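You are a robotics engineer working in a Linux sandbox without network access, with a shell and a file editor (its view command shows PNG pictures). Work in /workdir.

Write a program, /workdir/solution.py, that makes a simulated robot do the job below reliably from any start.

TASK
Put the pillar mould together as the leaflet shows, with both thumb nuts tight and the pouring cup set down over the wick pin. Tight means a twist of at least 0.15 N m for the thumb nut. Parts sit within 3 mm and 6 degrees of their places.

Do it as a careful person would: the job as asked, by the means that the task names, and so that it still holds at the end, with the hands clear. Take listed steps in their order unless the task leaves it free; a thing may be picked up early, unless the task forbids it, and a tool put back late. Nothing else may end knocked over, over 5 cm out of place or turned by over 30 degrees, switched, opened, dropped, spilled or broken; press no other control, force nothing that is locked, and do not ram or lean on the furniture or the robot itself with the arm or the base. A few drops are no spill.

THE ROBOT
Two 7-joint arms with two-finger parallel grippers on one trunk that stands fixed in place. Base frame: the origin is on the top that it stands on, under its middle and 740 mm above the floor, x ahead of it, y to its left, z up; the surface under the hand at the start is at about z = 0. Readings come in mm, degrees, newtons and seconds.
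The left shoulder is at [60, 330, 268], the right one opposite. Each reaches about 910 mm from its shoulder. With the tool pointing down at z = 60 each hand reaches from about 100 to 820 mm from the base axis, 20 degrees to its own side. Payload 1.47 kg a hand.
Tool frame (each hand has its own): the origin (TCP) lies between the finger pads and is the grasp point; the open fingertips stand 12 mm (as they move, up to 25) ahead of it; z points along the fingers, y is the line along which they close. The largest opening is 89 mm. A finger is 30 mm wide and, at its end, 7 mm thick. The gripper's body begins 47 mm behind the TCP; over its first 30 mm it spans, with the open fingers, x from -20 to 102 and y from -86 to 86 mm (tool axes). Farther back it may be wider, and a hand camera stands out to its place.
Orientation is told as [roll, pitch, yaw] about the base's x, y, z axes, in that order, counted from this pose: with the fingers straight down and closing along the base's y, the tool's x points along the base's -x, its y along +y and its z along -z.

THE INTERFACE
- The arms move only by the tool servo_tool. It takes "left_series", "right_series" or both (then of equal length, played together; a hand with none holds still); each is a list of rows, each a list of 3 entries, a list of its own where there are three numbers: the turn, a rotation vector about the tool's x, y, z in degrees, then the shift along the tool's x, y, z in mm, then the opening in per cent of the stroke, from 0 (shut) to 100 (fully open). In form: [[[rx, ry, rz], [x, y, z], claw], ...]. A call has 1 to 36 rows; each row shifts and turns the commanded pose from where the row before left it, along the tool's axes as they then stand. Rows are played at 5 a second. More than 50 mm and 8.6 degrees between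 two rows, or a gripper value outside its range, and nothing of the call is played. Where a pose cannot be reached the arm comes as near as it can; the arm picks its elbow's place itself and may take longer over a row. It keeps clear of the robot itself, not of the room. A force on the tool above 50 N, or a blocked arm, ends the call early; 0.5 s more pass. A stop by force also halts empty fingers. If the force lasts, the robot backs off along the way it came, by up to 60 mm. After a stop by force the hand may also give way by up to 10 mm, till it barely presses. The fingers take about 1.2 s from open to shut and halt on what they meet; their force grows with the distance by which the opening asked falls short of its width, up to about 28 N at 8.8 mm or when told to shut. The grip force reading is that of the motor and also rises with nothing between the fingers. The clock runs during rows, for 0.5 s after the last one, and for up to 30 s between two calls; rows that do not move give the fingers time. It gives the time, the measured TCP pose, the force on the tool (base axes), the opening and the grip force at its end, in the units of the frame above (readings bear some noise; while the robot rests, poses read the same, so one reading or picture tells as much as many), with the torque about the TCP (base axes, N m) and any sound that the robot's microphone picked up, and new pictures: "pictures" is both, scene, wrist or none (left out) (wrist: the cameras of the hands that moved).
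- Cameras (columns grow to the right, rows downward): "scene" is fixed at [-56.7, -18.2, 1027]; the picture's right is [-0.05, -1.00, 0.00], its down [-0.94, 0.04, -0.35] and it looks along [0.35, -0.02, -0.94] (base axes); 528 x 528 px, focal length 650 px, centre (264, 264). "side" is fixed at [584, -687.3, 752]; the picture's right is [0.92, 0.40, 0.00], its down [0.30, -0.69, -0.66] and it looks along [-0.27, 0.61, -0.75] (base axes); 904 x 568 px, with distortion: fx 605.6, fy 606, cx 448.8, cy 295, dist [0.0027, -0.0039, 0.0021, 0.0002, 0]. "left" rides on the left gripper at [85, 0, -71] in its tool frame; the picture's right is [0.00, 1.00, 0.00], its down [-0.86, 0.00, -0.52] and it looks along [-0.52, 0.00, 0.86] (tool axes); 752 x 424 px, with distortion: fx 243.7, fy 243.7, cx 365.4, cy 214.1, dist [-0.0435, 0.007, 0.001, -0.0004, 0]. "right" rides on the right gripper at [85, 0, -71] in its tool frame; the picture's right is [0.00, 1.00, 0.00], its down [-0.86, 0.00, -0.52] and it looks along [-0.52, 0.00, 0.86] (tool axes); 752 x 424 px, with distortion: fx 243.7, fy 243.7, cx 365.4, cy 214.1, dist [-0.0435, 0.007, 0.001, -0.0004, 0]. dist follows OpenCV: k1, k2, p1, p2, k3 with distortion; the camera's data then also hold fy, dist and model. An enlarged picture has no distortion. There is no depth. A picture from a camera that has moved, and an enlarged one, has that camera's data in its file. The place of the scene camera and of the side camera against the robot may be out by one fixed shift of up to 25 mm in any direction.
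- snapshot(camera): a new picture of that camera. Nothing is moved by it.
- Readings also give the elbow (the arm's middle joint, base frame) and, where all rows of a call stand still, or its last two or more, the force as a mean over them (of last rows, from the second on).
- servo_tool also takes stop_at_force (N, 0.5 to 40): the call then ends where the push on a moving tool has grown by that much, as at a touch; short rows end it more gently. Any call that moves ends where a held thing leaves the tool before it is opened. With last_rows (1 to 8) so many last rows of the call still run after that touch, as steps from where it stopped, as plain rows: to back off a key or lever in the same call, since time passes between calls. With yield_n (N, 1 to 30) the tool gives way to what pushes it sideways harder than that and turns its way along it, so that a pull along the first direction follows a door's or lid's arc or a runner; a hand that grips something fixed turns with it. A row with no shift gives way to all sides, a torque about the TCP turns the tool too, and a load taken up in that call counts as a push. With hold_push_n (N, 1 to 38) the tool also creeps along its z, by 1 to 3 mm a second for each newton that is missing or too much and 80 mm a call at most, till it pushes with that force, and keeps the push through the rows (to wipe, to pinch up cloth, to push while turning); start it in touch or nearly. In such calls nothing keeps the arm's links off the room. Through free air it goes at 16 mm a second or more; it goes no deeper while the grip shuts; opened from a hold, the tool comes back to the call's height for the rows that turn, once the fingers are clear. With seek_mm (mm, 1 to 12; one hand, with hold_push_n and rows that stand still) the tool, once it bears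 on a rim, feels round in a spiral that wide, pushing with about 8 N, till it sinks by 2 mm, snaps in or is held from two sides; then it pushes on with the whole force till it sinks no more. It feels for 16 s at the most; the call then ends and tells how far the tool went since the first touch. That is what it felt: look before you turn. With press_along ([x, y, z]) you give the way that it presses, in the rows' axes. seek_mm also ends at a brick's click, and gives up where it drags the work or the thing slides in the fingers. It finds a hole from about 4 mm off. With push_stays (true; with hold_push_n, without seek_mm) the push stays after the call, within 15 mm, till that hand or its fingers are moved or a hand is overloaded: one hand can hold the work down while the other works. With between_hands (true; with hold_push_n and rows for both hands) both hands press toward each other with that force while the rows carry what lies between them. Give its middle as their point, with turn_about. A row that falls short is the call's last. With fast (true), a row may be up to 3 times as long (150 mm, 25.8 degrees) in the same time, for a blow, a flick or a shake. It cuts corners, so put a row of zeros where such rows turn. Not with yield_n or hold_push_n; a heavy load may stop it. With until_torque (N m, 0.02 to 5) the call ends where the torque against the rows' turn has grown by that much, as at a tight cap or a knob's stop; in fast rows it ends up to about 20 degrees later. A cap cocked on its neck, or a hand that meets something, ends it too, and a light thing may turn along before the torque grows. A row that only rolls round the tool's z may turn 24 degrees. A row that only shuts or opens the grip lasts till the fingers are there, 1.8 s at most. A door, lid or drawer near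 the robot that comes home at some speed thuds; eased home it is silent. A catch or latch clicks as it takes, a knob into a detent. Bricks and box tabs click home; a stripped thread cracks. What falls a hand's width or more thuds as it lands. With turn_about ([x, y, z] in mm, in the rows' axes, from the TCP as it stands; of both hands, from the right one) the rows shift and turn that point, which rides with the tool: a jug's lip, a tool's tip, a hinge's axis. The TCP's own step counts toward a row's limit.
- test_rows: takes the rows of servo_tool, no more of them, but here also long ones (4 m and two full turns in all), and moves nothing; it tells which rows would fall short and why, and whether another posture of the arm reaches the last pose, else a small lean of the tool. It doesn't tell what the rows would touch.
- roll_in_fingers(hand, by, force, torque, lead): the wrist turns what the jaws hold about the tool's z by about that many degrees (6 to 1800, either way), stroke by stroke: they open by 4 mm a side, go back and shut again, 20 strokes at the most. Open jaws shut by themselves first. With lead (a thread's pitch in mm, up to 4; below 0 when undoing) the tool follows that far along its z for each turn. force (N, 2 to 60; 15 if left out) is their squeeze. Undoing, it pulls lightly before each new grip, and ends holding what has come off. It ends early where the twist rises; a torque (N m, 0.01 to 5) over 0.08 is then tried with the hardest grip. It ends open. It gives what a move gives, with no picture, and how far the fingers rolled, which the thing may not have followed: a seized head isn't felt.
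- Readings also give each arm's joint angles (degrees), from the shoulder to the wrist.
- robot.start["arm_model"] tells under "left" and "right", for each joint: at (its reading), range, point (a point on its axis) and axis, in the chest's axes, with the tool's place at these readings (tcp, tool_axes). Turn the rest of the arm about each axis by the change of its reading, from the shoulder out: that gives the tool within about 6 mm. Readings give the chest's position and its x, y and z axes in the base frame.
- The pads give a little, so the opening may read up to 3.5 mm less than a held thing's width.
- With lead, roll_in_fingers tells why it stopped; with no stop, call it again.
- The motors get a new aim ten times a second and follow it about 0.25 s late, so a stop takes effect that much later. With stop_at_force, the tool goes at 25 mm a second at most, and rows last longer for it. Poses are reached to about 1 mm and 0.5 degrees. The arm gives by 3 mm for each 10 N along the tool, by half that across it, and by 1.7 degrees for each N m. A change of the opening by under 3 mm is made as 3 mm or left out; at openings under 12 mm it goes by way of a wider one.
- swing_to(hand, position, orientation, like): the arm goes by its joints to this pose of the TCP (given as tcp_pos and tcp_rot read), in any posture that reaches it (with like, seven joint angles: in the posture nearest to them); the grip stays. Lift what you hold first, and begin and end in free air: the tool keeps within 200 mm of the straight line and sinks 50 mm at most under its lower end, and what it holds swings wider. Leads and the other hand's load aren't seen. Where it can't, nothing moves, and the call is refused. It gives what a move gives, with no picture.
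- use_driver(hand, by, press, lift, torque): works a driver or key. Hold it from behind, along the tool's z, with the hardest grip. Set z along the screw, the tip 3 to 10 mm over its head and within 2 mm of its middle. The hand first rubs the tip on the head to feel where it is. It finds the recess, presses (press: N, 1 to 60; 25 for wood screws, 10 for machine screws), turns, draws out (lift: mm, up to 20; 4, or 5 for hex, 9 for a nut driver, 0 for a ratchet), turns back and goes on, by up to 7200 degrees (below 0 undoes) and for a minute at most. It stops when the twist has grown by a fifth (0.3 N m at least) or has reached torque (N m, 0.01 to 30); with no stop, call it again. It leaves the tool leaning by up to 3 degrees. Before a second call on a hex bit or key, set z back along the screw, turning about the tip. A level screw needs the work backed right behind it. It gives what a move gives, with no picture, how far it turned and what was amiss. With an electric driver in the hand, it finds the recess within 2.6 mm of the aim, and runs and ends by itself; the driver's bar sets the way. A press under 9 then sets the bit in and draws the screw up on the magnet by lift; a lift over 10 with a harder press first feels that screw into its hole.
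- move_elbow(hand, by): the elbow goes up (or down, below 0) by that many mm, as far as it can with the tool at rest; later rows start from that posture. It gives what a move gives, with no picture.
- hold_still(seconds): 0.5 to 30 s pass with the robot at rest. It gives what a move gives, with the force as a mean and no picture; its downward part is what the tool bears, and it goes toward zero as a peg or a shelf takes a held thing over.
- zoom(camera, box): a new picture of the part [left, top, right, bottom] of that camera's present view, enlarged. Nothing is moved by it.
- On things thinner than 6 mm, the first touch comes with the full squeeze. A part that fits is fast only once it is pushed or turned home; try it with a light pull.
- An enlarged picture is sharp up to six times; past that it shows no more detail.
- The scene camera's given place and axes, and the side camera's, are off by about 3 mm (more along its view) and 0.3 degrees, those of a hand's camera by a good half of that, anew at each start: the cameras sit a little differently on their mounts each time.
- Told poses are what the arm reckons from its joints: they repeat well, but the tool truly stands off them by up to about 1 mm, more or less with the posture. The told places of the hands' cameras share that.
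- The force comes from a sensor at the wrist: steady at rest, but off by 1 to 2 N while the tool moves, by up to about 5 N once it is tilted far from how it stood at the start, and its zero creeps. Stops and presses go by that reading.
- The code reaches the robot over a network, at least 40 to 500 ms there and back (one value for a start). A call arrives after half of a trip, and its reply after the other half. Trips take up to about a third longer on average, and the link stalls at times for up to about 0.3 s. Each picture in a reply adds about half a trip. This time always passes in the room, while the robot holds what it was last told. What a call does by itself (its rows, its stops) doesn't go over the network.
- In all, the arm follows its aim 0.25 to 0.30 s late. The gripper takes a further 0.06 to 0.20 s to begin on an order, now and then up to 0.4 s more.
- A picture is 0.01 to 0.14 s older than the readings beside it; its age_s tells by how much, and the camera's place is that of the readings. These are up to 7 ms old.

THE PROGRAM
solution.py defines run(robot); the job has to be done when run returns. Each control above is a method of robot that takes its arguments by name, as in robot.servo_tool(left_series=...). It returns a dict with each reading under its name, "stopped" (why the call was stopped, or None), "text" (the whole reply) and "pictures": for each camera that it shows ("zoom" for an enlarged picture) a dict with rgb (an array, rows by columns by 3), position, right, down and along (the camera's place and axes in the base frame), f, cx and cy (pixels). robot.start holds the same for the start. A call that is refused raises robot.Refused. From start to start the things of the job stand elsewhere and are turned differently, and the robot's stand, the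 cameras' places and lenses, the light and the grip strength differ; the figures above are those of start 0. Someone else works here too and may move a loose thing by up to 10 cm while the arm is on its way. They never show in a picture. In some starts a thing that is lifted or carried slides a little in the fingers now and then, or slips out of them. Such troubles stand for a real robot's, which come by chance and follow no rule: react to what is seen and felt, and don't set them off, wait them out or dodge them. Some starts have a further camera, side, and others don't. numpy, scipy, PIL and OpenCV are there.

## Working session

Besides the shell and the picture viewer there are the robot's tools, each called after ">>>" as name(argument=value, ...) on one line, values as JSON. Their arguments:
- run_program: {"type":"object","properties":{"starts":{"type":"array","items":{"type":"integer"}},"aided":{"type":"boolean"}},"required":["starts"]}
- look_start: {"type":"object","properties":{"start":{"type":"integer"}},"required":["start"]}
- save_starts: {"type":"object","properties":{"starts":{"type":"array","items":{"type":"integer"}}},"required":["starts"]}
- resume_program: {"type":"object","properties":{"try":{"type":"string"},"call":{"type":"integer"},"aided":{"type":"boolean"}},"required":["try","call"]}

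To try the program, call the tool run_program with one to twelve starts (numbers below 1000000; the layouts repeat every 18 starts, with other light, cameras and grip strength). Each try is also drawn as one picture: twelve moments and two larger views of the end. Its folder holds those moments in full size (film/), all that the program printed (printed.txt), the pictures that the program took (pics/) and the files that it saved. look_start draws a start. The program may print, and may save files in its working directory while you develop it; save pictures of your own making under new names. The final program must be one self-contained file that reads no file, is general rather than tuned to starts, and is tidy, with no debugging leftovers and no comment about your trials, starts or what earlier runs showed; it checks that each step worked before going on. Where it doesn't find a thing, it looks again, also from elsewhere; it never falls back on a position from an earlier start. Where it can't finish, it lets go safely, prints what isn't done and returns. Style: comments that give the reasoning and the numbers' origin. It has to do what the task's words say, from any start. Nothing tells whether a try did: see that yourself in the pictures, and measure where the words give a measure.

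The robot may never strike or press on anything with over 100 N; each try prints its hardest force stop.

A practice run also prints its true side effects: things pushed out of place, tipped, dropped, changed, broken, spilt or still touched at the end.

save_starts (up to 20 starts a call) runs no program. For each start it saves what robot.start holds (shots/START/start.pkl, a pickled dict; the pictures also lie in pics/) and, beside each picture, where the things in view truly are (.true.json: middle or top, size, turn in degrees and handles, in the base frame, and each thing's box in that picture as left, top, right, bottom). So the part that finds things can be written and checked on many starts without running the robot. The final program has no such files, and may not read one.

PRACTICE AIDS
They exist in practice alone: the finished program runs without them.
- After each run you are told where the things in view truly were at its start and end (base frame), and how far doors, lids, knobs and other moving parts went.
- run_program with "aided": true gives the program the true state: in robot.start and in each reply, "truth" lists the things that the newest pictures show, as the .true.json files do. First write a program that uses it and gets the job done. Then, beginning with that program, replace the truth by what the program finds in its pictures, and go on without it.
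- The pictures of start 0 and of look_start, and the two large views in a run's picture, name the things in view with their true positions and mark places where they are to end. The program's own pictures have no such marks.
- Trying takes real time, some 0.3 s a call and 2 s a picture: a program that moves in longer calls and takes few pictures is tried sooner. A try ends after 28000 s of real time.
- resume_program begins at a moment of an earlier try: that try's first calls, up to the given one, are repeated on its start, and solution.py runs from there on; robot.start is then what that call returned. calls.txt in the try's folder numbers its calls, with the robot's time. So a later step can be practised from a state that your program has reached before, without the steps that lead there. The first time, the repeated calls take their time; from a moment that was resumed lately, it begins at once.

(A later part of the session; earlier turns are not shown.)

```bash
cd /workdir && wc -l src/*.py && cat src/10_head.py src/20_shapes.py
```

```text
  114 src/10_head.py
  243 src/20_shapes.py
  422 src/30_vision.py
  233 src/40_motion.py
  333 src/50_bench.py
   95 src/60_rig.py
  277 src/70_scout.py
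  320 src/80_job.py
 2037 total
"""Put the pillar mould together as its leaflet shows.

Order: wick pin, two mould halves, clamp collar, top plate, two thumb nuts, pouring cup.
Each part is found with the hand cameras by fitting its outline to enlarged pictures,
picked up, measured again in the fingers, lowered into place under a force guard and
looked at once more. Lengths are in mm, angles in degrees, forces in N.
"""
import collections
import functools
import itertools
import math

import cv2
import numpy as np
from scipy.spatial import cKDTree
from scipy.spatial.transform import Rotation


class Setback(Exception):
    """A step went wrong in a way that a new look and a new attempt may mend."""


class OutOfReach(Setback):
    """An arm cannot take a pose that it was thought to reach."""


class GiveUp(Exception):
    """The job cannot be finished."""


# ----------------------------------------------------------------------------------------
# Poses: 4 x 4 matrices
# ----------------------------------------------------------------------------------------

X, Y, Z = np.eye(3)


def shift(*offset):
    pose = np.eye(4)
    pose[:3, 3] = np.hstack(offset)
    return pose


def turn(axis, angle=1.0):
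    """The rotation by the rotation vector axis * angle."""
    pose = np.eye(4)
    pose[:3, :3] = cv2.Rodrigues(np.multiply(axis, math.radians(angle)))[0]
    return pose


def inverse(pose):
    return np.linalg.inv(pose)


def apply(pose, points):
    return np.asarray(points, float) @ pose[:3, :3].T + pose[:3, 3]


def place(pose):
    return pose[:3, 3].copy()


def rotation_vector(pose):
    return Rotation.from_matrix(pose[:3, :3]).as_rotvec(degrees=True)


def heading(direction):
    return math.degrees(math.atan2(direction[1], direction[0]))


def angle_between(a, b):
    return math.degrees(math.atan2(np.linalg.norm(np.cross(a, b)), np.dot(a, b)))


def unit(vectors):
    return vectors / (np.linalg.norm(vectors, axis=-1, keepdims=True) + 1e-12)


def wrap(angle):
    return (angle + 180) % 360 - 180


def at_height(pose, z):
    return shift(0, 0, z - pose[2, 3]) @ pose


def least_turn(a, b):
    """The smallest rotation that takes direction a to direction b."""
    return turn(unit(np.cross(a, b)), angle_between(a, b))


def from_axes(position, x, y, z):
    pose = shift(position)
    pose[:3, :3] = Rotation.from_matrix(np.column_stack([x, y, z])).as_matrix()
    return pose


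def alike(a, b, distance, angle):
    """Whether two poses lie within that distance and angle of each other."""
    return (math.dist(place(a), place(b)) < distance
            and np.linalg.norm(rotation_vector(inverse(a) @ b)) < angle)


def about(point, rotation):
    return shift(point) @ rotation @ shift(-np.asarray(point))


FINGERS_DOWN = np.diag([-1.0, 1.0, -1.0, 1.0])


def pointing_down(position, yaw):
    return shift(position) @ turn(Z, yaw) @ FINGERS_DOWN


# ----------------------------------------------------------------------------------------
# The kit. All sizes were measured in enlarged pictures. Each shape stands on z = 0 in its
# own frame, the way up that the leaflet shows, with its long side along x.
# ----------------------------------------------------------------------------------------

BOARD_TOP = 9.0      # the work board lies on the table, which is at z = 0
STUD_SPAN = 56.0     # from the middle of the mould base to each stud
BASE_TOP = 26.0      # this and the following heights count from the board
POCKET_FLOOR = 18.0
STUD_TIP = 121.0
PIN_LENGTH = 125.0
THREAD_PITCH = 1.0


def outline(points, closed=False, spacing=2.5):
    """Sample points and tangents along a chain of straight edges."""
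    points = np.array(points, float)
    ends = np.roll(points, -1, axis=0) if closed else points[1:]
    rows = []
    for a, b in zip(points, ends):
        count = max(1, round(np.linalg.norm(b - a) / spacing))
        share = (np.arange(count)[:, None] + 0.5) / count
        rows.append(np.hstack([a + share * (b - a), np.tile(unit(b - a), (count, 1))]))
    return np.vstack(rows)


def ring(radius, z, x=0.0):
    angle = np.linspace(0, 2 * np.pi, int(16 + 2.5 * radius), endpoint=False)
    cos, sin = np.cos(angle), np.sin(angle)
    return np.c_[x + radius * cos, radius * sin, np.full(len(angle), z), -sin, cos, 0 * sin]


def rectangle(half_x, half_y, z, radius=0.0):
    corners = [(sx * (half_x - radius) + radius * math.cos(a),
                sy * (half_y - radius) + radius * math.sin(a), z)
               for k, (sx, sy) in enumerate([(1, 1), (-1, 1), (-1, -1), (1, -1)])
               for a in np.radians(90 * k + np.linspace(0, 90, 5 if radius else 1))]
    return outline(corners, closed=True)


def in_slab(x, y, z, half_x, half_y, height, radius):
    corner = np.hypot(np.maximum(abs(x) - half_x + radius, 0),
                      np.maximum(abs(y) - half_y + radius, 0))
    return (corner < radius) & (z > 0) & (z < height)


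class Shape:
    """A part's body (solid), the edges that show in a picture, and its colour.

    cones are the round walls (x, r0, z0, r1, z1), whose outline depends on the viewpoint.
    rests are the tilts (rotation vectors) in which the part can lie on a flat top.
    """

    def __init__(self, name, low, high, solid, edges, cones=(), colour=None, rests=(),
                 is_round=False):
        self.name, self.solid, self.cones, self.colour = name, solid, cones, colour
        self.low, self.high = np.array(low, float), np.array(high, float)
        self.middle = (self.low + self.high) / 2
        self.radius = np.linalg.norm(self.high - self.middle)
        self.edges = np.vstack(edges)
        self.rests = [turn(tilt) for tilt in [(0, 0, 0), *rests]]
        self.is_round = is_round
        axes = [np.linspace(a + 0.2, b - 0.2, math.ceil((b - a) / 2) + 1)
                for a, b in zip(low, high)]
        grid = np.stack(np.meshgrid(*axes, indexing="ij"), -1).reshape(-1, 3)
        grid = grid[self.contains(grid)]
        buried = np.all([self.contains(grid + 2 * way) for way in (X, Y, Z, -X, -Y, -Z)], axis=0)
        self.skin = grid[~buried]

    def contains(self, points):
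        inside = np.all((points > self.low) & (points < self.high), axis=-1)
        inside[inside] = self.solid(*points[inside].T)
        return inside

    def edges_from(self, eye):
        """All edge samples, with the outlines of the round walls as seen from eye."""
        rows = [self.edges]
        for x, r0, z0, r1, z1 in self.cones:
            distance = math.hypot(eye[0] - x, eye[1])
            level_radius = r0 + (r1 - r0) * (eye[2] - z0) / (z1 - z0)
            if abs(level_radius) < distance:
                for side in (1, -1):
                    a = math.atan2(eye[1], eye[0] - x) + side * math.acos(level_radius / distance)
                    rows.append(outline([(x + r * math.cos(a), r * math.sin(a), z)
                                         for r, z in ((r0, z0), (r1, z1))]))
        return np.vstack(rows)


def base_shape():
    def solid(x, y, z):
        flare = np.clip(z - (BASE_TOP - 2), 0, None)
        pocket = (abs(x) < 28.6 + flare) & (abs(y) < 22.6 + flare) & (z > POCKET_FLOOR - 0.01)
        stud = np.hypot(abs(x) - STUD_SPAN, y) < np.where(z < 97.9, 5.4, 2.85)
        return in_slab(x, y, z, 80, 45, BASE_TOP - 0.4, 7) & ~pocket | stud

    edges = [rectangle(80, 45, BASE_TOP - 0.3, 7), rectangle(30.5, 24.5, BASE_TOP),
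             rectangle(28.65, 22.65, BASE_TOP - 1.85), ring(3.6, POCKET_FLOOR)]
    cones = []
    for x in (STUD_SPAN, -STUD_SPAN):
        edges += [ring(2.0, STUD_TIP, x), ring(4.7, 98, x)]
        cones += [(x, 5.45, 30, 5.45, 95), (x, 2.93, 99, 2.93, 118)]
    return Shape("mould base", (-80, -45, 0), (80, 45, STUD_TIP), solid, edges, cones)


def half_shape():
    """The frame's origin lies on the axis of the fluted cavity, which opens toward -y."""
    def flute(angle):
        return 14.7 + 1.4 * abs(np.sin(5 * angle))

    def solid(x, y, z):
        return (abs(x) < np.where(z < 40, 28, 25)) & (np.hypot(x, y) > flute(np.arctan2(y, x)))

    angle = np.linspace(0, np.pi, 31)
    cavity = np.c_[flute(angle) * np.cos(angle), flute(angle) * np.sin(angle)].tolist()
    edges = [outline([(*p, z) for p in cavity + [(-w, 0), (-w, 22), (w, 22), (w, 0)]], True)
             for z, w in ((0, 28), (80, 25))]
    for s in (1, -1):
        edges += [outline([(28 * s, y, 0), (28 * s, y, 40), (25 * s, y, 40), (25 * s, y, 80)])
                  for y in (0, 22)]
        edges += [outline([(w * s, 0, 40), (w * s, 22, 40)]) for w in (25, 28)]
        edges.append(outline([(14.7 * s, 0, 0), (14.7 * s, 0, 80)]))
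    return Shape("mould half", (-28, 0, 0), (28, 22, 80), solid, edges, colour="pink",
                 rests=[90 * X, -90 * X, 90 * Y, -90 * Y, 180 * Y])


def flat_shape(name, half_y, bore, in_window, window_edge, colour):
    """Collar and plate: 136 long and 8 thick; their openings have 1 mm chamfers."""
    def solid(x, y, z):
        flare = np.clip(abs(z - 4) - 3, 0, None)
        rim = np.clip(abs(z - 4) - 3.3, 0, None)
        return (in_slab(x, y, z, 68 - rim, half_y - rim, 8, 8) & ~in_window(x, y, flare + 0.05)
                & (np.hypot(abs(x) - STUD_SPAN, y) > bore + flare + 0.05))

    edges = [rectangle(68 - rim, half_y - rim, z, 8 - rim)
             for z, rim in ((0.7, 0), (7.3, 0), (8, 0.7))]
    for z in (1, 7):
        edges += [window_edge(z), ring(bore, z, STUD_SPAN), ring(bore, z, -STUD_SPAN)]
    return Shape(name, (-68, -half_y, 0), (68, half_y, 8), solid, edges, colour=colour)


def round_shape(name, outer, inner, rings, colour, rests):
    """A turned part, from the (radius, height) corners of its outer and inner profile."""
    def solid(x, y, z):
        r = np.hypot(x, y)
        return ((r < np.interp(z, *np.transpose(outer)[::-1]) - 0.05)
                & (r > np.interp(z, *np.transpose(inner)[::-1]) + 0.05))

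    r, height = np.max(outer, axis=0)
    cones = [(0, *a, *b) for a, b in zip(outer, outer[1:]) if b[1] - a[1] > 3]
    return Shape(name, (-r, -r, 0), (r, r, height), solid, [ring(*c) for c in rings], cones,
                 colour, rests, is_round=True)


BASE = base_shape()
HALF = half_shape()
COLLAR = flat_shape("clamp collar", 28, 6.0,
                    lambda x, y, more: (abs(x) < 25.55 + more) & (abs(y) < 22.6 + more),
                    lambda z: rectangle(25.55, 22.6, z), "blue")
PLATE = flat_shape("top plate", 23, 3.3, lambda x, y, more: np.hypot(x, y) < 14 + more,
                   lambda z: ring(14, z), None)
NUT = round_shape("thumb nut", [(7, 0), (7, 5), (12.45, 5.01), (12.45, 13.4), (11.85, 14)],
                  [(4, 0), (3.3, 0.7), (3.3, 13.3), (4, 14)],
                  [(7, 0), (12.45, 5.3), (12.45, 13.4), (11.85, 14),
                   (3.3, 0.7), (3.3, 13.3), (4, 14)],
                  "yellow", [45 * X, 90 * X, 135 * X, 180 * X])
CUP = round_shape("pouring cup", [(13.3, 0), (13.5, 7), (17, 7.01), (23, 15), (23, 31)],
                  [(2.3, 0), (2.3, 8), (10.4, 8.01), (20, 19), (20, 31)],
                  [(13.3, 0), (23, 15), (23, 31), (20, 31), (10.4, 8.1), (6.1, 8.1)],
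                  "yellow", [55 * X, 90 * X, 180 * X])
PIN = round_shape("wick pin", [(1.4, 0), (2, 0.6), (2, PIN_LENGTH - 0.6), (1.4, PIN_LENGTH)],
                  [(-1, 0), (-1, PIN_LENGTH)], [(1.4, 0), (1.4, PIN_LENGTH)], None, [90 * X])
STAND = Shape("pin stand", (-15, -15, 0), (15, 15, 24),
              lambda x, y, z: in_slab(x, y, z, 15, 15, 23.5, 3.5),
              [rectangle(15, 15, z, 3.5) for z in (0, 23.4)])
BAR = Shape("wooden bar", (-4, -18, 0), (4, 18, 8), lambda x, y, z: z < 8, [rectangle(4, 18, 8)])


class Part:
    """A shape at a pose in the robot's base frame."""

    def __init__(self, shape, pose):
        self.shape, self.pose = shape, pose

    def moved(self, motion):
        return Part(self.shape, motion @ self.pose)

    @property
    def middle(self):
        return apply(self.pose, self.shape.middle)

    @property
    def axis(self):
        return self.pose[:3, 2]

    @property
    def tilt(self):
        return angle_between(self.axis, Z)

    @property
    def skin(self):
        return apply(self.pose, self.shape.skin)

    @property
    def corners(self):
        return apply(self.pose, list(itertools.product(*zip(self.shape.low, self.shape.high))))


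def resting(shape, attitude, xy, support):
    """The shape in that attitude, its middle over xy, its lowest point at height support."""
    middle = apply(attitude, shape.middle)
    lowest = apply(attitude, shape.skin)[:, 2].min() - 0.2
    return Part(shape, shift(xy[0] - middle[0], xy[1] - middle[1], support - lowest) @ attitude)


# ----------------------------------------------------------------------------------------
# The gripper, as boxes in its tool frame, measured in pictures taken square-on
# ----------------------------------------------------------------------------------------

STROKE = 88.9
CAMERA = np.array([85.0, 0.0, -71.0])


def tip_reach(width):
    """How far the fingertips stand ahead of the TCP: they swing on links 55 mm long."""
    return math.sqrt(55 ** 2 - (width / 2 - 8) ** 2) - 30


def gripper_boxes(width):
    """Rows of (low corner, high corner); the first two are the pads."""
    tip, inner = tip_reach(width), width / 2
    finger = [(15, 0, 7, 0, 39), (8, 7, 14, 8, 39), (12, 2, 19, 39, 56), (6, 8, 32, 50, 62),
              (6, 8, 47, 58, 85)]  # half width in x; outward from the pad; back from the tip
    boxes = [[(-w, min(s * (inner + a), s * (inner + b)), tip - d),
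              (w, max(s * (inner + a), s * (inner + b)), tip - c)]
             for w, a, b, c, d in finger for s in (1, -1)]
    boxes += [[(-22, -50, -80), (28, 50, -47)],      # palm
              [(-38, -50, -250), (38, 50, -80)],     # body and flange
              [(-51, -18, -118), (-22, 18, -76)],    # box on the side away from the camera
              [(69, -14, -102), (103, 14, -64)],     # camera
              [(38, -7, -125), (75, 7, -88)]]        # its rod
    return np.array(boxes, float)
```

```bash
cd /workdir && cat src/80_job.py
```

```text
# ----------------------------------------------------------------------------------------
# The job
# ----------------------------------------------------------------------------------------

TIGHT = 0.25  # N m: the task's 0.15 with room for the error of the wrist's sensor
MOST_SETBACKS = 8  # at any one task
# Where a part does not go in, it is tried at these offsets: along the line of sight, in
# which the pictures are least sure, and across it. Each chamfer takes up about 1.5 mm.
POKES = [(0, 0), (1.5, 0), (-1.5, 0), (0, 1.5), (0, -1.5), (3.2, 0), (-3.2, 0), (0, 3), (0, -3)]


class Job:
    def __init__(self, robot):
        self.robot, self.rig = robot, Rig(robot)
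        self.scout, self.bench, self.hands = Scout(self.rig), self.rig.bench, self.rig.hands
        self.calibrated = False
        self.tight = set()  # of steps

    def tasks(self):
        """What is left to do, in the leaflet's order: (words, action, its arguments)."""
        tasks = [] if self.calibrated else [("find the parts", self.get_bearings)]
        for step in STEPS:
            if step not in self.bench.fitted:
                tasks.append((f"fit the {step.name}", self.fit_part, step))
            if step.shape is NUT and step not in self.tight:
                tasks.append((f"tighten the {step.name}", self.tighten, step))
        return tasks

    def run(self):
        try:
            self.work()
            print("The mould is put together, both nuts are tight and the cup is on.")
        except GiveUp as reason:
            print(f"Giving up: {reason}. Not done: {', '.join(task[0] for task in self.tasks())}.")
        self.withdraw()

    def work(self):
        setbacks, pending = collections.Counter(), None
        while self.tasks():
            words, action, *arguments = self.tasks()[0]
            try:
                if pending:
                    self.recover(pending)
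                    pending = None
                else:
                    action(*arguments)
            except (Setback, self.robot.Refused) as setback:
                print(f"Setback while trying to {words}: {setback}.")
                pending = setback
                setbacks[words] += 1
                if setbacks[words] > MOST_SETBACKS:
                    raise GiveUp("too many setbacks") from None

    # -- tasks ----------------------------------------------------------------------------

    def get_bearings(self):
        self.scout.find_base()
        for hand in self.hands[::-1]:
            self.scout.calibrate(hand)
        self.bench.site, self.calibrated = self.bench.base.pose, True
        self.scout.survey()

    def fit_part(self, step):
        hand, seat = self.fetch(step)
        try:
            self.insert(hand, step, seat)
        except Setback:
            # A part that slips out right over its place may well land on it.
            hand.rest(1.5)
            if hand.load or math.dist(place(hand.pose)[:2], place(self.bench.base.pose)[:2]) > 70:
                raise
        self.release(hand, RELEASE_PLAY)
        if not self.scout.inspect(hand, step, seat):
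            raise Setback(f"the {step.name} is not on its seat")

    def tighten(self, step):
        """Run the nut down its stud till it takes the torque, and check that it is down."""
        bench, seat = self.bench, shift(0, 0, -THREAD_LENGTH) @ step.seats[0]
        down, planner = Part(NUT, bench.base.pose @ seat), Planner(bench, without=step)
        hand, grasp = min(itertools.product(self.hands, grasps_from_above(NUT)), key=lambda way:
                          planner.cost(way[0], down, way[1], PICK_PLAY)
                          + math.dist(place(way[0].pose), down.middle) / 100)
        self.rig.park(hand.other)
        self.rig.swing_over(hand, down.pose @ grasp.pose)
        hand.set_opening(grasp.width + 12)
        height = bench.fitted[step][2, 3] - seat[2, 3]
        for _ in range(5):  # a call makes about two and a half turns
            self.scout.sight_base(hand)  # the strokes may walk the mould over the board
            lowest = place(bench.base.pose @ seat @ grasp.pose)
            # The fingers follow the thread down, but have to stay clear of the plate.
            tool = pointing_down(lowest + max(height, 2) * Z, heading(-hand.aim[:3, 0]))
            hand.move(at_height(tool, hand.aim[2, 3]))
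            if not hand.feel(tool, 6):
                raise Setback(f"the fingers touched something beside the {step.name}")
            tight = hand.roll(1800, TIGHT)
            height = hand.pose[2, 3] - lowest[2]
            if tight:
                break
        self.rig.rise(hand)
        if not (self.scout.inspect(hand, step, seat) and tight
                and bench.fitted[step][2, 3] < seat[2, 3] + 2):
            raise Setback(f"the {step.name} has not come down tight on the plate")
        if step.name.startswith("second"):  # it has drawn the plate down: try the first again
            self.tight.clear()
        self.tight.add(step)

    # -- fetching -------------------------------------------------------------------------

    def free_seats(self, step):
        taken = [apply(pose, step.shape.middle) for done, pose in self.bench.fitted.items()
                 if done.shape is step.shape]
        return [seat for seat in step.seats
                if all(math.dist(apply(seat, step.shape.middle), spot) > 10 for spot in taken)]

    def plan(self, step, parts):
        """The best (cost, hand, grasp, seat, part) for the step; no hand if there is none."""
        def fitting(part, seats):
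            return *Planner(self.bench, part).fitting(self.hands, part, seats), part

        seats = self.free_seats(step)
        if step.shape is HALF and len(parts) == len(seats) == 2:
            # The wrists turn less than a full turn, so it matters which half goes on which side.
            pairs = [[fitting(part, [seat]) for part, seat in zip(parts, order)]
                     for order in (seats, seats[::-1])]
            plans = min(pairs, key=lambda pair: sum(min(plan[0], 50) for plan in pair))
        else:
            plans = [fitting(part, seats) for part in parts]
        return min(plans, key=lambda plan: plan[0])

    def fetch(self, step):
        """Take a part for the step, standing it up first if need be. Returns hand and seat."""
        for _ in range(6):
            parts = [part for part in self.bench.loose if part.shape is step.shape]
            if not parts:
                raise Setback(f"the {step.name} is not to be found")
            _, hand, grasp, seat, part = self.plan(step, parts)
            if hand is None:
                self.stage(parts)
            elif self.pick(hand, part, grasp):
                return hand, seat
        raise Setback(f"the {step.name} does not come to lie so that it can be fitted")

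    def stage(self, parts):
        for part in sorted(parts, key=lambda part: part.tilt):
            if part.shape is PIN:  # its ends are alike, so try the other one
                part.pose = part.pose @ about(PIN.middle, turn(X, 180 * (part.tilt > 25)))
                return
            plan = Planner(self.bench, part).staging(self.hands, part)
            if plan:
                hand, grasp, pose = plan
                if self.pick(hand, part, grasp):
                    self.rig.swing_over(hand, pose @ inverse(hand.load.pose))
                    self.scout.sight_load(hand)
                    self.set_down(hand, pose)
                return
        for hand in self.hands:  # what failed before deserves another chance now
            hand.shunned.clear()
        raise Setback(f"no hand gets at the {parts[0].shape.name}")

    def pick(self, hand, part, grasp):
        """Look at the part closely and take it; False if it lies so that the grasp won't do."""
        def tool():
            pose = part.pose @ grasp.pose
            if angle_between(pose[:3, 2], -Z) < 2.5:  # no more than the error of the pictures
                pose = about(place(pose), least_turn(pose[:3, 2], -Z)) @ pose
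            return pose

        def poised():
            """With the fingers just above the part's top."""
            return shift(0, 0, part.skin[:, 2].max() + 12 - lowest_point(tool())) @ tool()

        def will_do():
            return (alike(tool(), planned, 15, 12)
                    and Planner(self.bench, part).room(tool(), grasp.width, PICK_PLAY) > 0.5)

        name, planned = part.shape.name, tool()
        self.rig.park(hand.other)
        views = [self.rig.look_across(hand, part, tool())]
        self.scout.confirm(part, views, 8)
        if not will_do():
            return False
        self.rig.swing_over(hand, tool())
        hand.set_opening(grasp.width + PICK_PLAY)
        if not hand.feel(poised(), 4, step=10):
            raise Setback(f"something is in the way above the {name}")
        views.append(hand.look_at(part.corners, 10))
        self.scout.confirm(part, views, 4)
        if not will_do():
            return False
        hand.move(poised())
        # For a lying pin the fingertips have to be right down on the board.
        hand.feel(shift(0, 0, -2 * (part.shape is PIN and part.tilt > 45)) @ tool(), 4)
        if hand.pose[2, 3] > tool()[2, 3] + 2.5:
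            hand.shunned.append(tool())
            raise Setback(f"the fingers touched something beside the {name}")
        hand.set_opening(0)
        # A rubber half gives by 4 mm.
        if not max(grasp.width - 5.5, 1.5) < hand.width < grasp.width + 1.3:
            hand.set_opening(grasp.width + PICK_PLAY)
            raise Setback(f"the fingers did not close on the {name}")
        hand.load = Load(part, grasp, hand.pose, hand.width)
        self.bench.loose.remove(part)
        if not hand.feel(shift(0, 0, 30) @ hand.aim, 15):
            raise Setback(f"the {name} does not come free")
        return True

    # -- placing --------------------------------------------------------------------------

    def insert(self, hand, step, seat):
        bench = self.bench

        def tool(height, aside=0.0):
            return bench.base.pose @ seat @ shift(0, aside, height) @ inverse(hand.load.pose)

        def lower(goal):
            """Straight over the goal first, then down to it."""
            hand.move(at_height(goal, max(goal[2, 3], hand.aim[2, 3])))
            if not hand.feel(goal, 4):
                raise Setback(f"the {step.name} touched something above its place")

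        # A half comes down a little outward, clear of its mate.
        aside, hover = 3.0 * (step.shape is HALF), step.entry + 9
        self.rig.swing_over(hand, tool(0, aside))
        self.scout.sight_load(hand)
        view = self.scout.sight_base(hand)
        lead = self.pin_lean(hand, view) if step.shape is CUP else np.zeros(3)
        if step.shape is PIN:
            # How far the pin stands out of the fingers is felt on the floor beside its hole.
            lower(tool(hover + 20, 9))
            if hand.feel(tool(step.entry - 25, 9), 2):
                raise Setback("the wick pin does not reach the floor of the pocket")
            felt = at_height(hand.load.at(hand.pose).pose, BOARD_TOP + POCKET_FLOOR)
            hand.load.pose = inverse(hand.pose) @ felt
            hand.move(tool(hover, 9))
        lower(tool(hover, aside))
        sight = unit((place(hand.load.at(view.tool).pose) - view.eye) * (1, 1, 0))
        for along, across in POKES:
            self.scout.sight_load(hand)
            self.scout.sight_base(hand)
            offset = shift(along * sight + across * np.cross(Z, sight))
            bias = hand.home_in(shift(lead) @ offset @ tool(step.entry + 1.5),
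                                place(hand.load.pose), step.push)
            if bias is not None:
                hand.feel(bias @ offset @ tool(-3), step.push, step=2.5)
            # A nut that hangs on its stud by friction drops to the thread once it is let go.
            if hand.pose[2, 3] - tool(0)[2, 3] < (step.entry - 2.5 if step.shape is NUT else 1.5):
                return
            hand.move(at_height(hand.aim, tool(hover)[2, 3]))
        raise Setback(f"the {step.name} does not go home")

    def pin_lean(self, hand, view):
        """How far the top of the wick pin, which has play in its hole, is off the middle."""
        upright = Part(PIN, self.bench.base.pose @ STEPS[0].seats[0])
        others = self.bench.parts(without=STEPS[0]) + [hand.load.at(view.tool)]
        pin, share = fit(upright, [view], (0.1, 0.1, 0.1, 1.2, 1.2, 0.1), 4, others,
                         frame=shift(place(upright.pose)))
        return (pin.axis - Z) * (1, 1, 0) * PIN_LENGTH * (share > 0.6)

    def set_down(self, hand, pose):
        """Lower the load toward that pose till it touches, and let go."""
        tool = pose @ inverse(hand.load.pose)
        hand.move(at_height(tool, max(hand.aim[2, 3], tool[2, 3])))
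        hand.feel(shift(0, 0, -6) @ tool, 3)
        self.bench.loose.append(Part(hand.load.shape, pose))
        self.release(hand, PICK_PLAY)

    def release(self, hand, play):
        if hand.load:
            width, hand.load = hand.load.grasp.width, None
            hand.set_opening(width + play)
        self.rig.rise(hand)

    # -- setbacks -------------------------------------------------------------------------

    def empty_hands(self):
        """Put back what a hand still holds, and bring both up to the travelling height."""
        for hand in self.hands:
            hand.rest(1.5)  # lets the fingers shut, if they have lost their load
            if hand.load:
                self.rig.swing_over(hand, hand.load.origin @ inverse(hand.load.pose))
                self.set_down(hand, hand.load.origin)
            self.rig.rise(hand)

    def recover(self, setback):
        undisturbed = isinstance(setback, OutOfReach) and not any(h.load for h in self.hands)
        self.empty_hands()
        if self.calibrated and not undisturbed:
            self.scout.find_base()
            self.scout.survey()
            self.review()

    def review(self):
        """Look at the top of the stack: a part may have been knocked off, or have landed there."""
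        fitted = self.bench.fitted
        done = [step for step in STEPS if step in fitted]
        checks = [(step, fitted[step]) for step in done
                  if step.shape is done[-1].shape and not step.shape.is_round]
        for step in [step for step in STEPS if step not in fitted][:1]:
            if self.scout.missing(step.shape):
                checks += [(step, seat) for seat in self.free_seats(step)[:2]]
        if checks:
            hand = min(self.hands, key=lambda hand: -hand.side * self.bench.base.middle[1])
            self.rig.park(hand.other)
            self.rig.look_across(hand, self.bench.base, hand.pose)
            for step, seat in checks:
                if fitted.get(step, seat) is seat:
                    self.scout.inspect(hand, step, seat)

    def withdraw(self):
        """Leave with the hands empty and clear, whatever has happened."""
        for action in (self.empty_hands, self.empty_hands,
                       *(functools.partial(self.rig.park, hand) for hand in self.hands)):
            try:
                action()
            except (Setback, self.robot.Refused) as setback:
                print(f"Setback while withdrawing: {setback}.")


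def run(robot):
    Job(robot).run()
```

```bash
cd /workdir && cat src/30_vision.py
```

```text
# ----------------------------------------------------------------------------------------
# Vision
# ----------------------------------------------------------------------------------------

class Camera:
    """fix is the camera's true pose in the frame of its told pose; calibration finds it."""

    def __init__(self, name):
        self.name, self.fix = name, np.eye(4)


def told_pose(picture):
    return from_axes(*(picture[key] for key in ("position", "right", "down", "along")))


class View:
    """One picture with its camera; for a hand camera also the tool's pose and opening."""

    def __init__(self, picture, camera, tool=None, width=None, gain=None):
        self.camera, self.told, self.tool, self.width = camera, told_pose(picture), tool, width
        self.focal = np.array([picture["f"], picture.get("fy", picture["f"])])
        self.centre = np.array([picture["cx"], picture["cy"]]) - 0.5  # array indices
        self.dist = np.array(picture.get("dist", np.zeros(5)), float)
        rgb = picture["rgb"].astype(np.float32)
        self.size = np.array(rgb.shape[1::-1])
        self.gain = grey_balance(rgb) if gain is None else gain
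        self.rgb = rgb * self.gain
        self._layers = {}

    @property
    def pose(self):
        return self.told @ self.camera.fix

    @property
    def eye(self):
        return place(self.pose)

    def project(self, points):
        """Pixels of points; those behind the lens or far outside it land off the picture."""
        local = apply(inverse(self.pose), points)
        depth = np.maximum(local[..., 2], 1e-3)
        x, y = local[..., 0] / depth, local[..., 1] / depth
        k1, k2, p1, p2, k3 = self.dist
        r2 = np.minimum(x * x + y * y, 6.0)
        scale = 1 + r2 * (k1 + r2 * (k2 + r2 * k3))
        bent = np.stack([x * scale + 2 * p1 * x * y + p2 * (r2 + 2 * x * x),
                         y * scale + 2 * p2 * x * y + p1 * (r2 + 2 * y * y)], -1)
        return np.where(r2[..., None] < 6.0, bent * self.focal + self.centre, -1e4)

    def rays(self, pixels):
        flat = (np.asarray(pixels, float).reshape(-1, 1, 2) - self.centre) / self.focal
        flat = cv2.undistortPoints(flat, np.eye(3), self.dist).reshape(-1, 2)
        return unit(np.c_[flat, np.ones(len(flat))]) @ self.pose[:3, :3].T

    def on_level(self, pixels, z):
        """Where the rays through the pixels meet the level plane at height z."""
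        rays = self.rays(pixels)
        return self.eye + rays * ((z - self.eye[2]) / np.minimum(rays[:, 2], -1e-3))[:, None]

    def pixels_per_mm(self, point):
        return self.focal[0] / max(apply(inverse(self.pose), point)[2], 20.0)

    def in_frame(self, pixels, margin=3):
        return np.all((pixels >= margin) & (pixels < self.size - margin), axis=-1)

    def behind_gripper(self, points):
        """Which points this camera's own fingers or palm hide."""
        if self.tool is None:
            return np.zeros(len(points), bool)
        to_tool = inverse(self.tool)
        eye = apply(to_tool, self.eye)
        ways = apply(to_tool, points) - eye
        boxes = gripper_boxes(self.width)[:-3] + [[-1, -0.3, -1], [1, 0.3, 1]]
        cuts = (boxes[:, :, None, :] - eye) / np.where(abs(ways) < 1e-9, 1e-9, ways)
        enter, leave = cuts.min(1).max(-1), cuts.max(1).min(-1)
        return np.any((enter < leave) & (enter < 1) & (leave > 0), axis=0)

    def layer(self, colour, blur):
        """The share (0..1) of a colour in each pixel; for None, the shades themselves."""
        if (colour, blur) not in self._layers:
            if colour is None:
                image = np.sqrt(self.rgb + 10)  # evens out edges in light and in shadow
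            else:
                image = colour_share(cv2.GaussianBlur(self.rgb, (0, 0), 0.8), colour)
            self._layers[colour, blur] = cv2.GaussianBlur(image, (0, 0), blur)
        return self._layers[colour, blur]


def grey_balance(rgb):
    """Gains that take out the colour cast: board, table and walls are mostly grey."""
    pixels = rgb[::4, ::4].reshape(-1, 3)
    top, low = pixels.max(1), pixels.min(1)
    grey = pixels[(top > 45) & (top < 250) & (top - low < 0.25 * top)]
    if len(grey) < 200:
        return np.ones(3, np.float32)
    return 1 / np.median(grey / grey.mean(1, keepdims=True), axis=0)


def colour_share(rgb, colour):
    """Chroma over brightness, so that shadow hardly matters; 0.5 is the border.

    The parts reach about twice the border's value. The pink wall, the blue-grey camera
    pole and the wooden stand (against yellow) stay at about half of it.
    """
    r, g, b = np.moveaxis(rgb / (rgb.sum(-1, keepdims=True) + 25), -1, 0)
    strength = {"pink": lambda: np.minimum(r - g, 2.2 * (b - g)) / 0.09,
                "blue": lambda: np.minimum(b - r, 2.5 * (g - r)) / 0.14,
                "yellow": lambda: np.minimum(g - b, r - b) / 0.14}[colour]()
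    return np.clip(strength - 0.5, 0, 1).astype(np.float32)


def crosses(part, points, directions, steps):
    """Whether the lines from points along directions, tried at steps, enter the part."""
    to_part = inverse(part.pose)
    start, way = apply(to_part, points), directions @ to_part[:3, :3].T
    near = np.linalg.norm(np.cross(part.shape.middle - start, way), axis=1) < part.shape.radius
    hit = np.zeros(len(points), bool)
    tried = start[near, None] + steps[:, None] * way[near, None]
    hit[near] = part.shape.contains(tried).any(1)
    return hit


SIGHT_STEPS = np.r_[0.3, 0.6, 1, 1.5, 2.2, 3, 4, 5.5, np.arange(7, 200, 2.0)]


def visible_edges(part, view, others):
    """Edge samples of a part that the view shows: points and tangents, in the base frame."""
    samples = part.shape.edges_from(apply(inverse(part.pose), view.eye))
    points, tangents = apply(part.pose, samples[:, :3]), samples[:, 3:] @ part.pose[:3, :3].T
    keep = view.in_frame(view.project(points)) & ~view.behind_gripper(points)
    for blocker in (part, *others):
        index = np.flatnonzero(keep)
        keep[index] = ~crosses(blocker, points[index], unit(view.eye - points[index]), SIGHT_STEPS)
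    return points[keep], tangents[keep]


class Edges:
    """The visible edge samples of a part in a view, each with the picture's edges near it.

    With by_colour only the silhouette counts, and only where the part's colour ends the
    right way round: that finds the part from far off. Without, any change of shade does.
    """

    PEAKS = 4

    def __init__(self, part, view, others, reach, by_colour):
        self.view = view
        points, tangents = visible_edges(part, view, others)
        sight = unit(view.eye - points)
        across = unit(np.cross(tangents, sight))
        if by_colour:
            steps = np.r_[-SIGHT_STEPS[:50], 0, SIGHT_STEPS[:50]]
            inner, outer = (crosses(part, points + s * across, sight, steps) for s in (-0.7, 0.7))
            across *= np.where(inner, 1, -1)[:, None]
            keep = inner != outer
            for other in others:
                if other.shape.colour == part.shape.colour:  # no border shows against it
                    keep &= ~crosses(other, points + 3 * across, -sight, SIGHT_STEPS)
            points, tangents, across = points[keep], tangents[keep], across[keep]
        self.local = apply(inverse(part.pose), points)
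        pixels = view.project(points)
        along = unit(view.project(points + 0.1 * tangents) - pixels)
        self.normals = along[:, ::-1] * [1, -1]
        self.normals *= np.sign(((view.project(points + across) - pixels) * self.normals)
                                .sum(1, keepdims=True))
        self.scale = view.pixels_per_mm(part.middle)
        self.peaks = self.strength = np.zeros((len(points), self.PEAKS))
        if len(points):
            self._search(pixels, along, max(reach * self.scale, 3.0),
                         part.shape.colour if by_colour else None)

    def _search(self, pixels, along, reach, colour):
        step = max(0.5, reach / 24)
        offsets = step * np.arange(-round(reach / step) - 2, round(reach / step) + 3)
        image = self.view.layer(colour, max(0.7, round(step)))
        profile = 0
        for slide in (-1.5, 0, 1.5):  # a mean along the edge quiets the grain
            at = (pixels + slide * along)[:, None] + offsets[:, None] * self.normals[:, None]
            profile = profile + cv2.remap(image, at.astype(np.float32), None, cv2.INTER_CUBIC,
                                          borderMode=cv2.BORDER_REPLICATE) / 3
        change = profile[:, :-2] - profile[:, 2:]
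        # Scaled so that a clear edge gives about 1 and grain about 0.1.
        slope = np.maximum(change, 0) / 0.15 if colour else np.linalg.norm(change, axis=2) / 0.6
        before, here, after = slope[:, :-2], slope[:, 1:-1], slope[:, 2:]
        strength = here * ((here > before) & (here >= after) & (here > 0.2))
        exact = offsets[2:-2] + step * (before - after) / (2 * np.minimum(
            before - 2 * here + after, -1e-6))
        best = np.argsort(-strength, axis=1)[:, :self.PEAKS]
        self.strength = np.minimum(np.take_along_axis(strength, best, 1), 2.0)
        found = np.where(self.strength > 0, np.take_along_axis(exact, best, 1), 0)
        self.peaks = (pixels * self.normals).sum(1, keepdims=True) + found

    def levels(self, pose):
        """The samples' places along their normals, in pixels, with the part at pose."""
        return (self.view.project(apply(pose, self.local)) * self.normals).sum(1)

    def match(self, levels, tolerance):
        """Each sample's distance to the edge that suits it best, and the trust in it."""
        sigma = max(tolerance * self.scale, 0.7)
        gaps = self.peaks - levels[:, None]
        trust = np.sqrt(self.strength) * np.exp(-0.5 * (gaps / sigma) ** 2)
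        best = trust.argmax(1)[:, None]
        return (np.take_along_axis(gaps, best, 1)[:, 0],
                np.take_along_axis(trust, best, 1)[:, 0] / sigma ** 2)

    def hits(self, pose):
        near = abs(self.peaks - self.levels(pose)[:, None]) < max(0.35 * self.scale, 1.0)
        return np.any(near & (self.strength > 0), axis=1)


# How far a pose may stray from the first guess: three shifts (mm), three turns (degrees).
FREE = (10, 10, 10, 20, 20, 20)
RESTING = (10, 10, 1.5, 0.3, 0.3, 10)
LEVEL = (10, 10, 0.01, 0.01, 0.01, 10)
MOUNT_SPREAD = (2.5, 2.5, 3.5, 0.25, 0.25, 0.25)  # the stated error of a hand camera's pose


def nudge(step):
    return shift(step[:3]) @ turn(step[3:])


def fit(part, views, spread, reach, others=(), frame=None, calibrate=None):
    """Move the part until its edges lie on those of the pictures.

    It moves in the axes of frame (by default the base's, about the part's middle), held
    back by spread. reach is how far off the guess may be. calibrate names a camera whose
    mounting error is found along with it. Returns the part and the share of its visible
    edges that the pictures bear out.
    """
    frame = shift(part.middle) if frame is None else frame
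    start, first_fix = inverse(frame) @ part.pose, calibrate and calibrate.fix
    prior = 1 / np.square(np.r_[spread, MOUNT_SPREAD if calibrate else []])
    state = np.zeros(len(prior))

    def pose_for(values):
        if calibrate:
            calibrate.fix = first_fix @ nudge(values[6:])
        return frame @ nudge(values[:6]) @ start

    coarse = [reach / 2 ** k for k in range(6) if reach / 2 ** k > 1.1]
    stages = [(stage, bool(part.shape.colour)) for stage in coarse]
    stages += [(stage, False) for stage in (1.8, 1.0, 0.7) if stage <= reach]
    for stage, by_colour in stages:
        moved = Part(part.shape, pose_for(state))
        found = [Edges(moved, view, others, stage, by_colour) for view in views]
        found = [edges for edges in found if len(edges.local)]
        if not found:
            return Part(part.shape, pose_for(0 * state)), 0.0

        def levels(values):
            pose = pose_for(values)
            return np.concatenate([edges.levels(pose) for edges in found])

        jacobian = np.column_stack([(levels(state + 0.01 * e) - levels(state - 0.01 * e)) / 0.02
                                    for e in np.eye(len(state))])
        for tolerance in stage * np.geomspace(0.6, 0.2, 6):
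            pose = pose_for(state)
            gaps, trust = np.hstack([edges.match(edges.levels(pose), tolerance) for edges in found])
            weighted = jacobian.T * trust * 0.25  # neighbouring samples share their errors
            state = state + np.linalg.solve(weighted @ jacobian + np.diag(prior),
                                            weighted @ gaps - prior * state)
    pose = pose_for(state)
    hits = np.concatenate([edges.hits(pose) for edges in found])
    return Part(part.shape, pose), hits.sum() / max(len(hits), 25)


def levelled(part):
    """The part turned by the least angle that lays it squarely on a level top."""
    up = part.pose[2, :3]
    if part.shape.is_round and abs(up[2]) < 0.7:
        square = up * (1, 1, 0)
    else:
        square = up * (abs(up) == abs(up).max())
    return part.moved(about(part.middle, least_turn(part.pose[:3, :3] @ square, Z)))


def refit(part, views, reach, others=()):
    """Fit a part that most likely rests squarely, but may lean on something."""
    if part.shape is PIN and part.tilt < 10:  # it stands in a hole, and can only lean
        return fit(part, views, (1.5, 1.5, 0.3, 1.2, 1.2, 0.1), min(reach, 4), others,
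                   frame=shift(place(part.pose)))
    rested, share = levelled(part), 0.0
    if alike(rested.pose, part.pose, math.inf, 20):
        rested, share = fit(rested, views, RESTING, reach, others)
    if share > 0.85:
        return rested, share
    tilted, tilted_share = fit(part, views, FREE, reach, others)
    return (tilted, tilted_share) if tilted_share > share + 0.08 else (rested, share)


def blobs(view, colour, z, known):
    """Patches of a colour that are no known part: their middles at height z and sizes in mm^2."""
    mask = (view.layer(colour, 0.7) > 0.5).astype(np.uint8)
    mask = cv2.morphologyEx(mask, cv2.MORPH_CLOSE, np.ones((3, 3), np.uint8))
    for part in known:
        if part.shape.colour == colour or part.shape in (STAND, BAR):  # wood may pass for yellow
            mask[cv2.dilate(silhouette(part, view, 1), np.ones((7, 7), np.uint8)) > 0] = 0
    _, _, stats, centres = cv2.connectedComponentsWithStats(mask)
    result = []
    for area, centre in zip(stats[1:, cv2.CC_STAT_AREA], centres[1:]):
        if area >= 20:
            point = view.on_level(centre, z)[0]
            slant = unit(point - view.eye) @ view.pose[:3, 2]
            if not view.behind_gripper(point[None])[0]:
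                result.append((point, area * slant / view.pixels_per_mm(point) ** 2))
    return result


def silhouette(part, view, shrink):
    """The part's outline filled in, in a picture that is shrink times smaller."""
    pixels = np.round((view.project(part.skin) + 0.5) / shrink - 0.5).astype(int)
    size = np.round(view.size / shrink).astype(int)
    pixels = pixels[np.all((pixels >= 0) & (pixels < size), axis=1)]
    mask = np.zeros(size[::-1], np.uint8)
    mask[pixels[:, 1], pixels[:, 0]] = 1
    return cv2.morphologyEx(mask, cv2.MORPH_CLOSE, np.ones((3, 3), np.uint8))


def colour_match(part, view, search):
    """How well the part's silhouette covers a patch of its colour and ends where that ends.

    Returns the best match (1 is perfect) within search mm, and the part slid there.
    """
    shrink = max(1.0, round(2.0 * view.pixels_per_mm(part.middle) * 2) / 2)
    body = silhouette(part, view, shrink)
    if body.sum() < 10:
        return 0.0, part
    fringe = cv2.dilate(body, np.ones((5, 5), np.uint8))
    x, y, w, h = cv2.boundingRect(fringe)
    fringe = fringe - body
    template = (body / body.sum() - 0.7 * fringe / max(fringe.sum(), 1))[y:y + h, x:x + w]
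    pad = round(search * view.pixels_per_mm(part.middle) / shrink)
    share = cv2.resize(view.layer(part.shape.colour, 0.7), body.shape[::-1],
                       interpolation=cv2.INTER_AREA)
    window = np.pad(share, pad)[y:y + h + 2 * pad, x:x + w + 2 * pad]
    scores = cv2.matchTemplate(window, template.astype(np.float32), cv2.TM_CCORR)
    _, best, _, spot = cv2.minMaxLoc(scores)
    middle = part.middle
    moved = view.on_level(view.project(middle) + shrink * (np.array(spot) - pad), middle[2])[0]
    return best, part.moved(shift(moved - middle))


def pose_by_colour(shape, views, xy, support, others=()):
    """Find how a coloured part lies near xy, trying each way in which it can rest.

    support(xy) is the height of the top there. Returns the part and a score up to 1,
    which favours the upright pose a little, as the likeliest.
    """
    guesses = []
    for index, rest in enumerate(shape.rests):
        spins = shape.is_round and abs(rest[2, 2]) > 0.99
        ranked = []
        for yaw in [0] if spins else range(0, 360, 15):
            part = resting(shape, turn(Z, yaw) @ rest, xy, support(xy))
            _, part = colour_match(part, views[0], 45)
            _, part = colour_match(part, views[0], 8)
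            ranked.append((np.mean([colour_match(part, view, 8)[0] for view in views]), part))
        ranked.sort(key=lambda guess: -guess[0])
        # A half turned end for end looks much the same, so keep the runner-up as well.
        unlike = [guess for guess in ranked
                  if not alike(guess[1].pose, ranked[0][1].pose, math.inf, 100)]
        guesses += ranked[:1] + unlike[:1]
    guesses.sort(key=lambda guess: -guess[0])
    results = []
    for match, part in guesses[:6]:
        if match > guesses[0][0] - 0.2:
            part, share = refit(part, views, 8, others)
            match = np.mean([colour_match(part, view, 0)[0] for view in views])
            results.append((part, (share + match) / 2 + 0.03 * (part.tilt < 5)))
    return max(results, key=lambda result: result[1])


def poses_by_edges(part, view, area, count=3, grid=2.0):
    """Likely places within area (x0, y0, x1, y1) for a part that rests as it does over the origin.

    The picture is mapped onto the level at which the part has most edges, and these are
    slid and turned over it. Edge directions are doubled, so light and dark may swap.
    """
    samples = part.shape.edges_from(apply(inverse(part.pose), (0, 0, 1e4)))
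    points, tangents = apply(part.pose, samples[:, :3]), samples[:, 3:] @ part.pose[:3, :3].T
    top = max(points[:, 2], key=lambda z: (abs(points[:, 2] - z) < 0.5).sum() + z / 99)
    on_top = abs(points[:, 2] - top) < 0.5
    points, tangents = points[on_top] @ (1, 1j, 0), tangents[on_top] @ (1, 1j, 0)
    plane = np.stack(np.meshgrid(np.arange(area[0], area[2], grid),
                                 np.arange(area[1], area[3], grid), top), -1)[:, :, 0]
    pixels = view.project(plane)
    image = cv2.remap(view.layer(None, 0.7).mean(2), pixels.astype(np.float32), None,
                      cv2.INTER_LINEAR, borderMode=cv2.BORDER_REPLICATE)
    slope = (cv2.Sobel(image, -1, 1, 0) + 1j * cv2.Sobel(image, -1, 0, 1)) / 8
    field = slope ** 2 / (abs(slope) ** 2 + 0.15 ** 2) * view.in_frame(pixels)
    half = math.ceil(part.shape.radius / grid)
    found = []
    for yaw in range(0, 180, 2):
        spin = np.exp(1j * math.radians(yaw))
        cells = np.round(points * spin / grid) + half * (1 + 1j)
        template = np.zeros((2 * half + 1, 2 * half + 1), complex)
        np.add.at(template, (cells.imag.astype(int), cells.real.astype(int)),
                  -(tangents * spin) ** 2 / len(cells))
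        scores = sum(cv2.filter2D(take(field).astype(np.float32), -1,
                                  take(template).astype(np.float32),
                                  borderType=cv2.BORDER_CONSTANT) for take in (np.real, np.imag))
        _, score, _, (column, row) = cv2.minMaxLoc(scores)
        found.append((score, part.moved(shift(plane[row, column, :2], 0) @ turn(Z, yaw))))
    result = []
    for score, guess in sorted(found, key=lambda item: -item[0]):
        if all(math.dist(guess.middle, other.middle) > 15 for _, other in result):
            result.append((score, guess))
    return result[:count]


def enlarge(robot, view, points, margin):
    """Have the camera of a view enlarge the points, with margin mm around them."""
    points = np.reshape(points, (-1, 3))
    pixels = np.clip(view.project(points), 0, view.size)
    low, high = pixels.min(0), pixels.max(0)
    size = high - low + 2 * margin * view.pixels_per_mm(points.mean(0))
    size = view.size * np.clip((size / view.size).max(), 1 / 6, 1)  # sharp up to six times
    corner = np.clip((low + high - size) / 2, 0, view.size - size)
    box = [int(value) for value in (*corner, *(corner + size))]
    return robot.zoom(camera=view.camera.name, box=box)["pictures"]["zoom"]
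```

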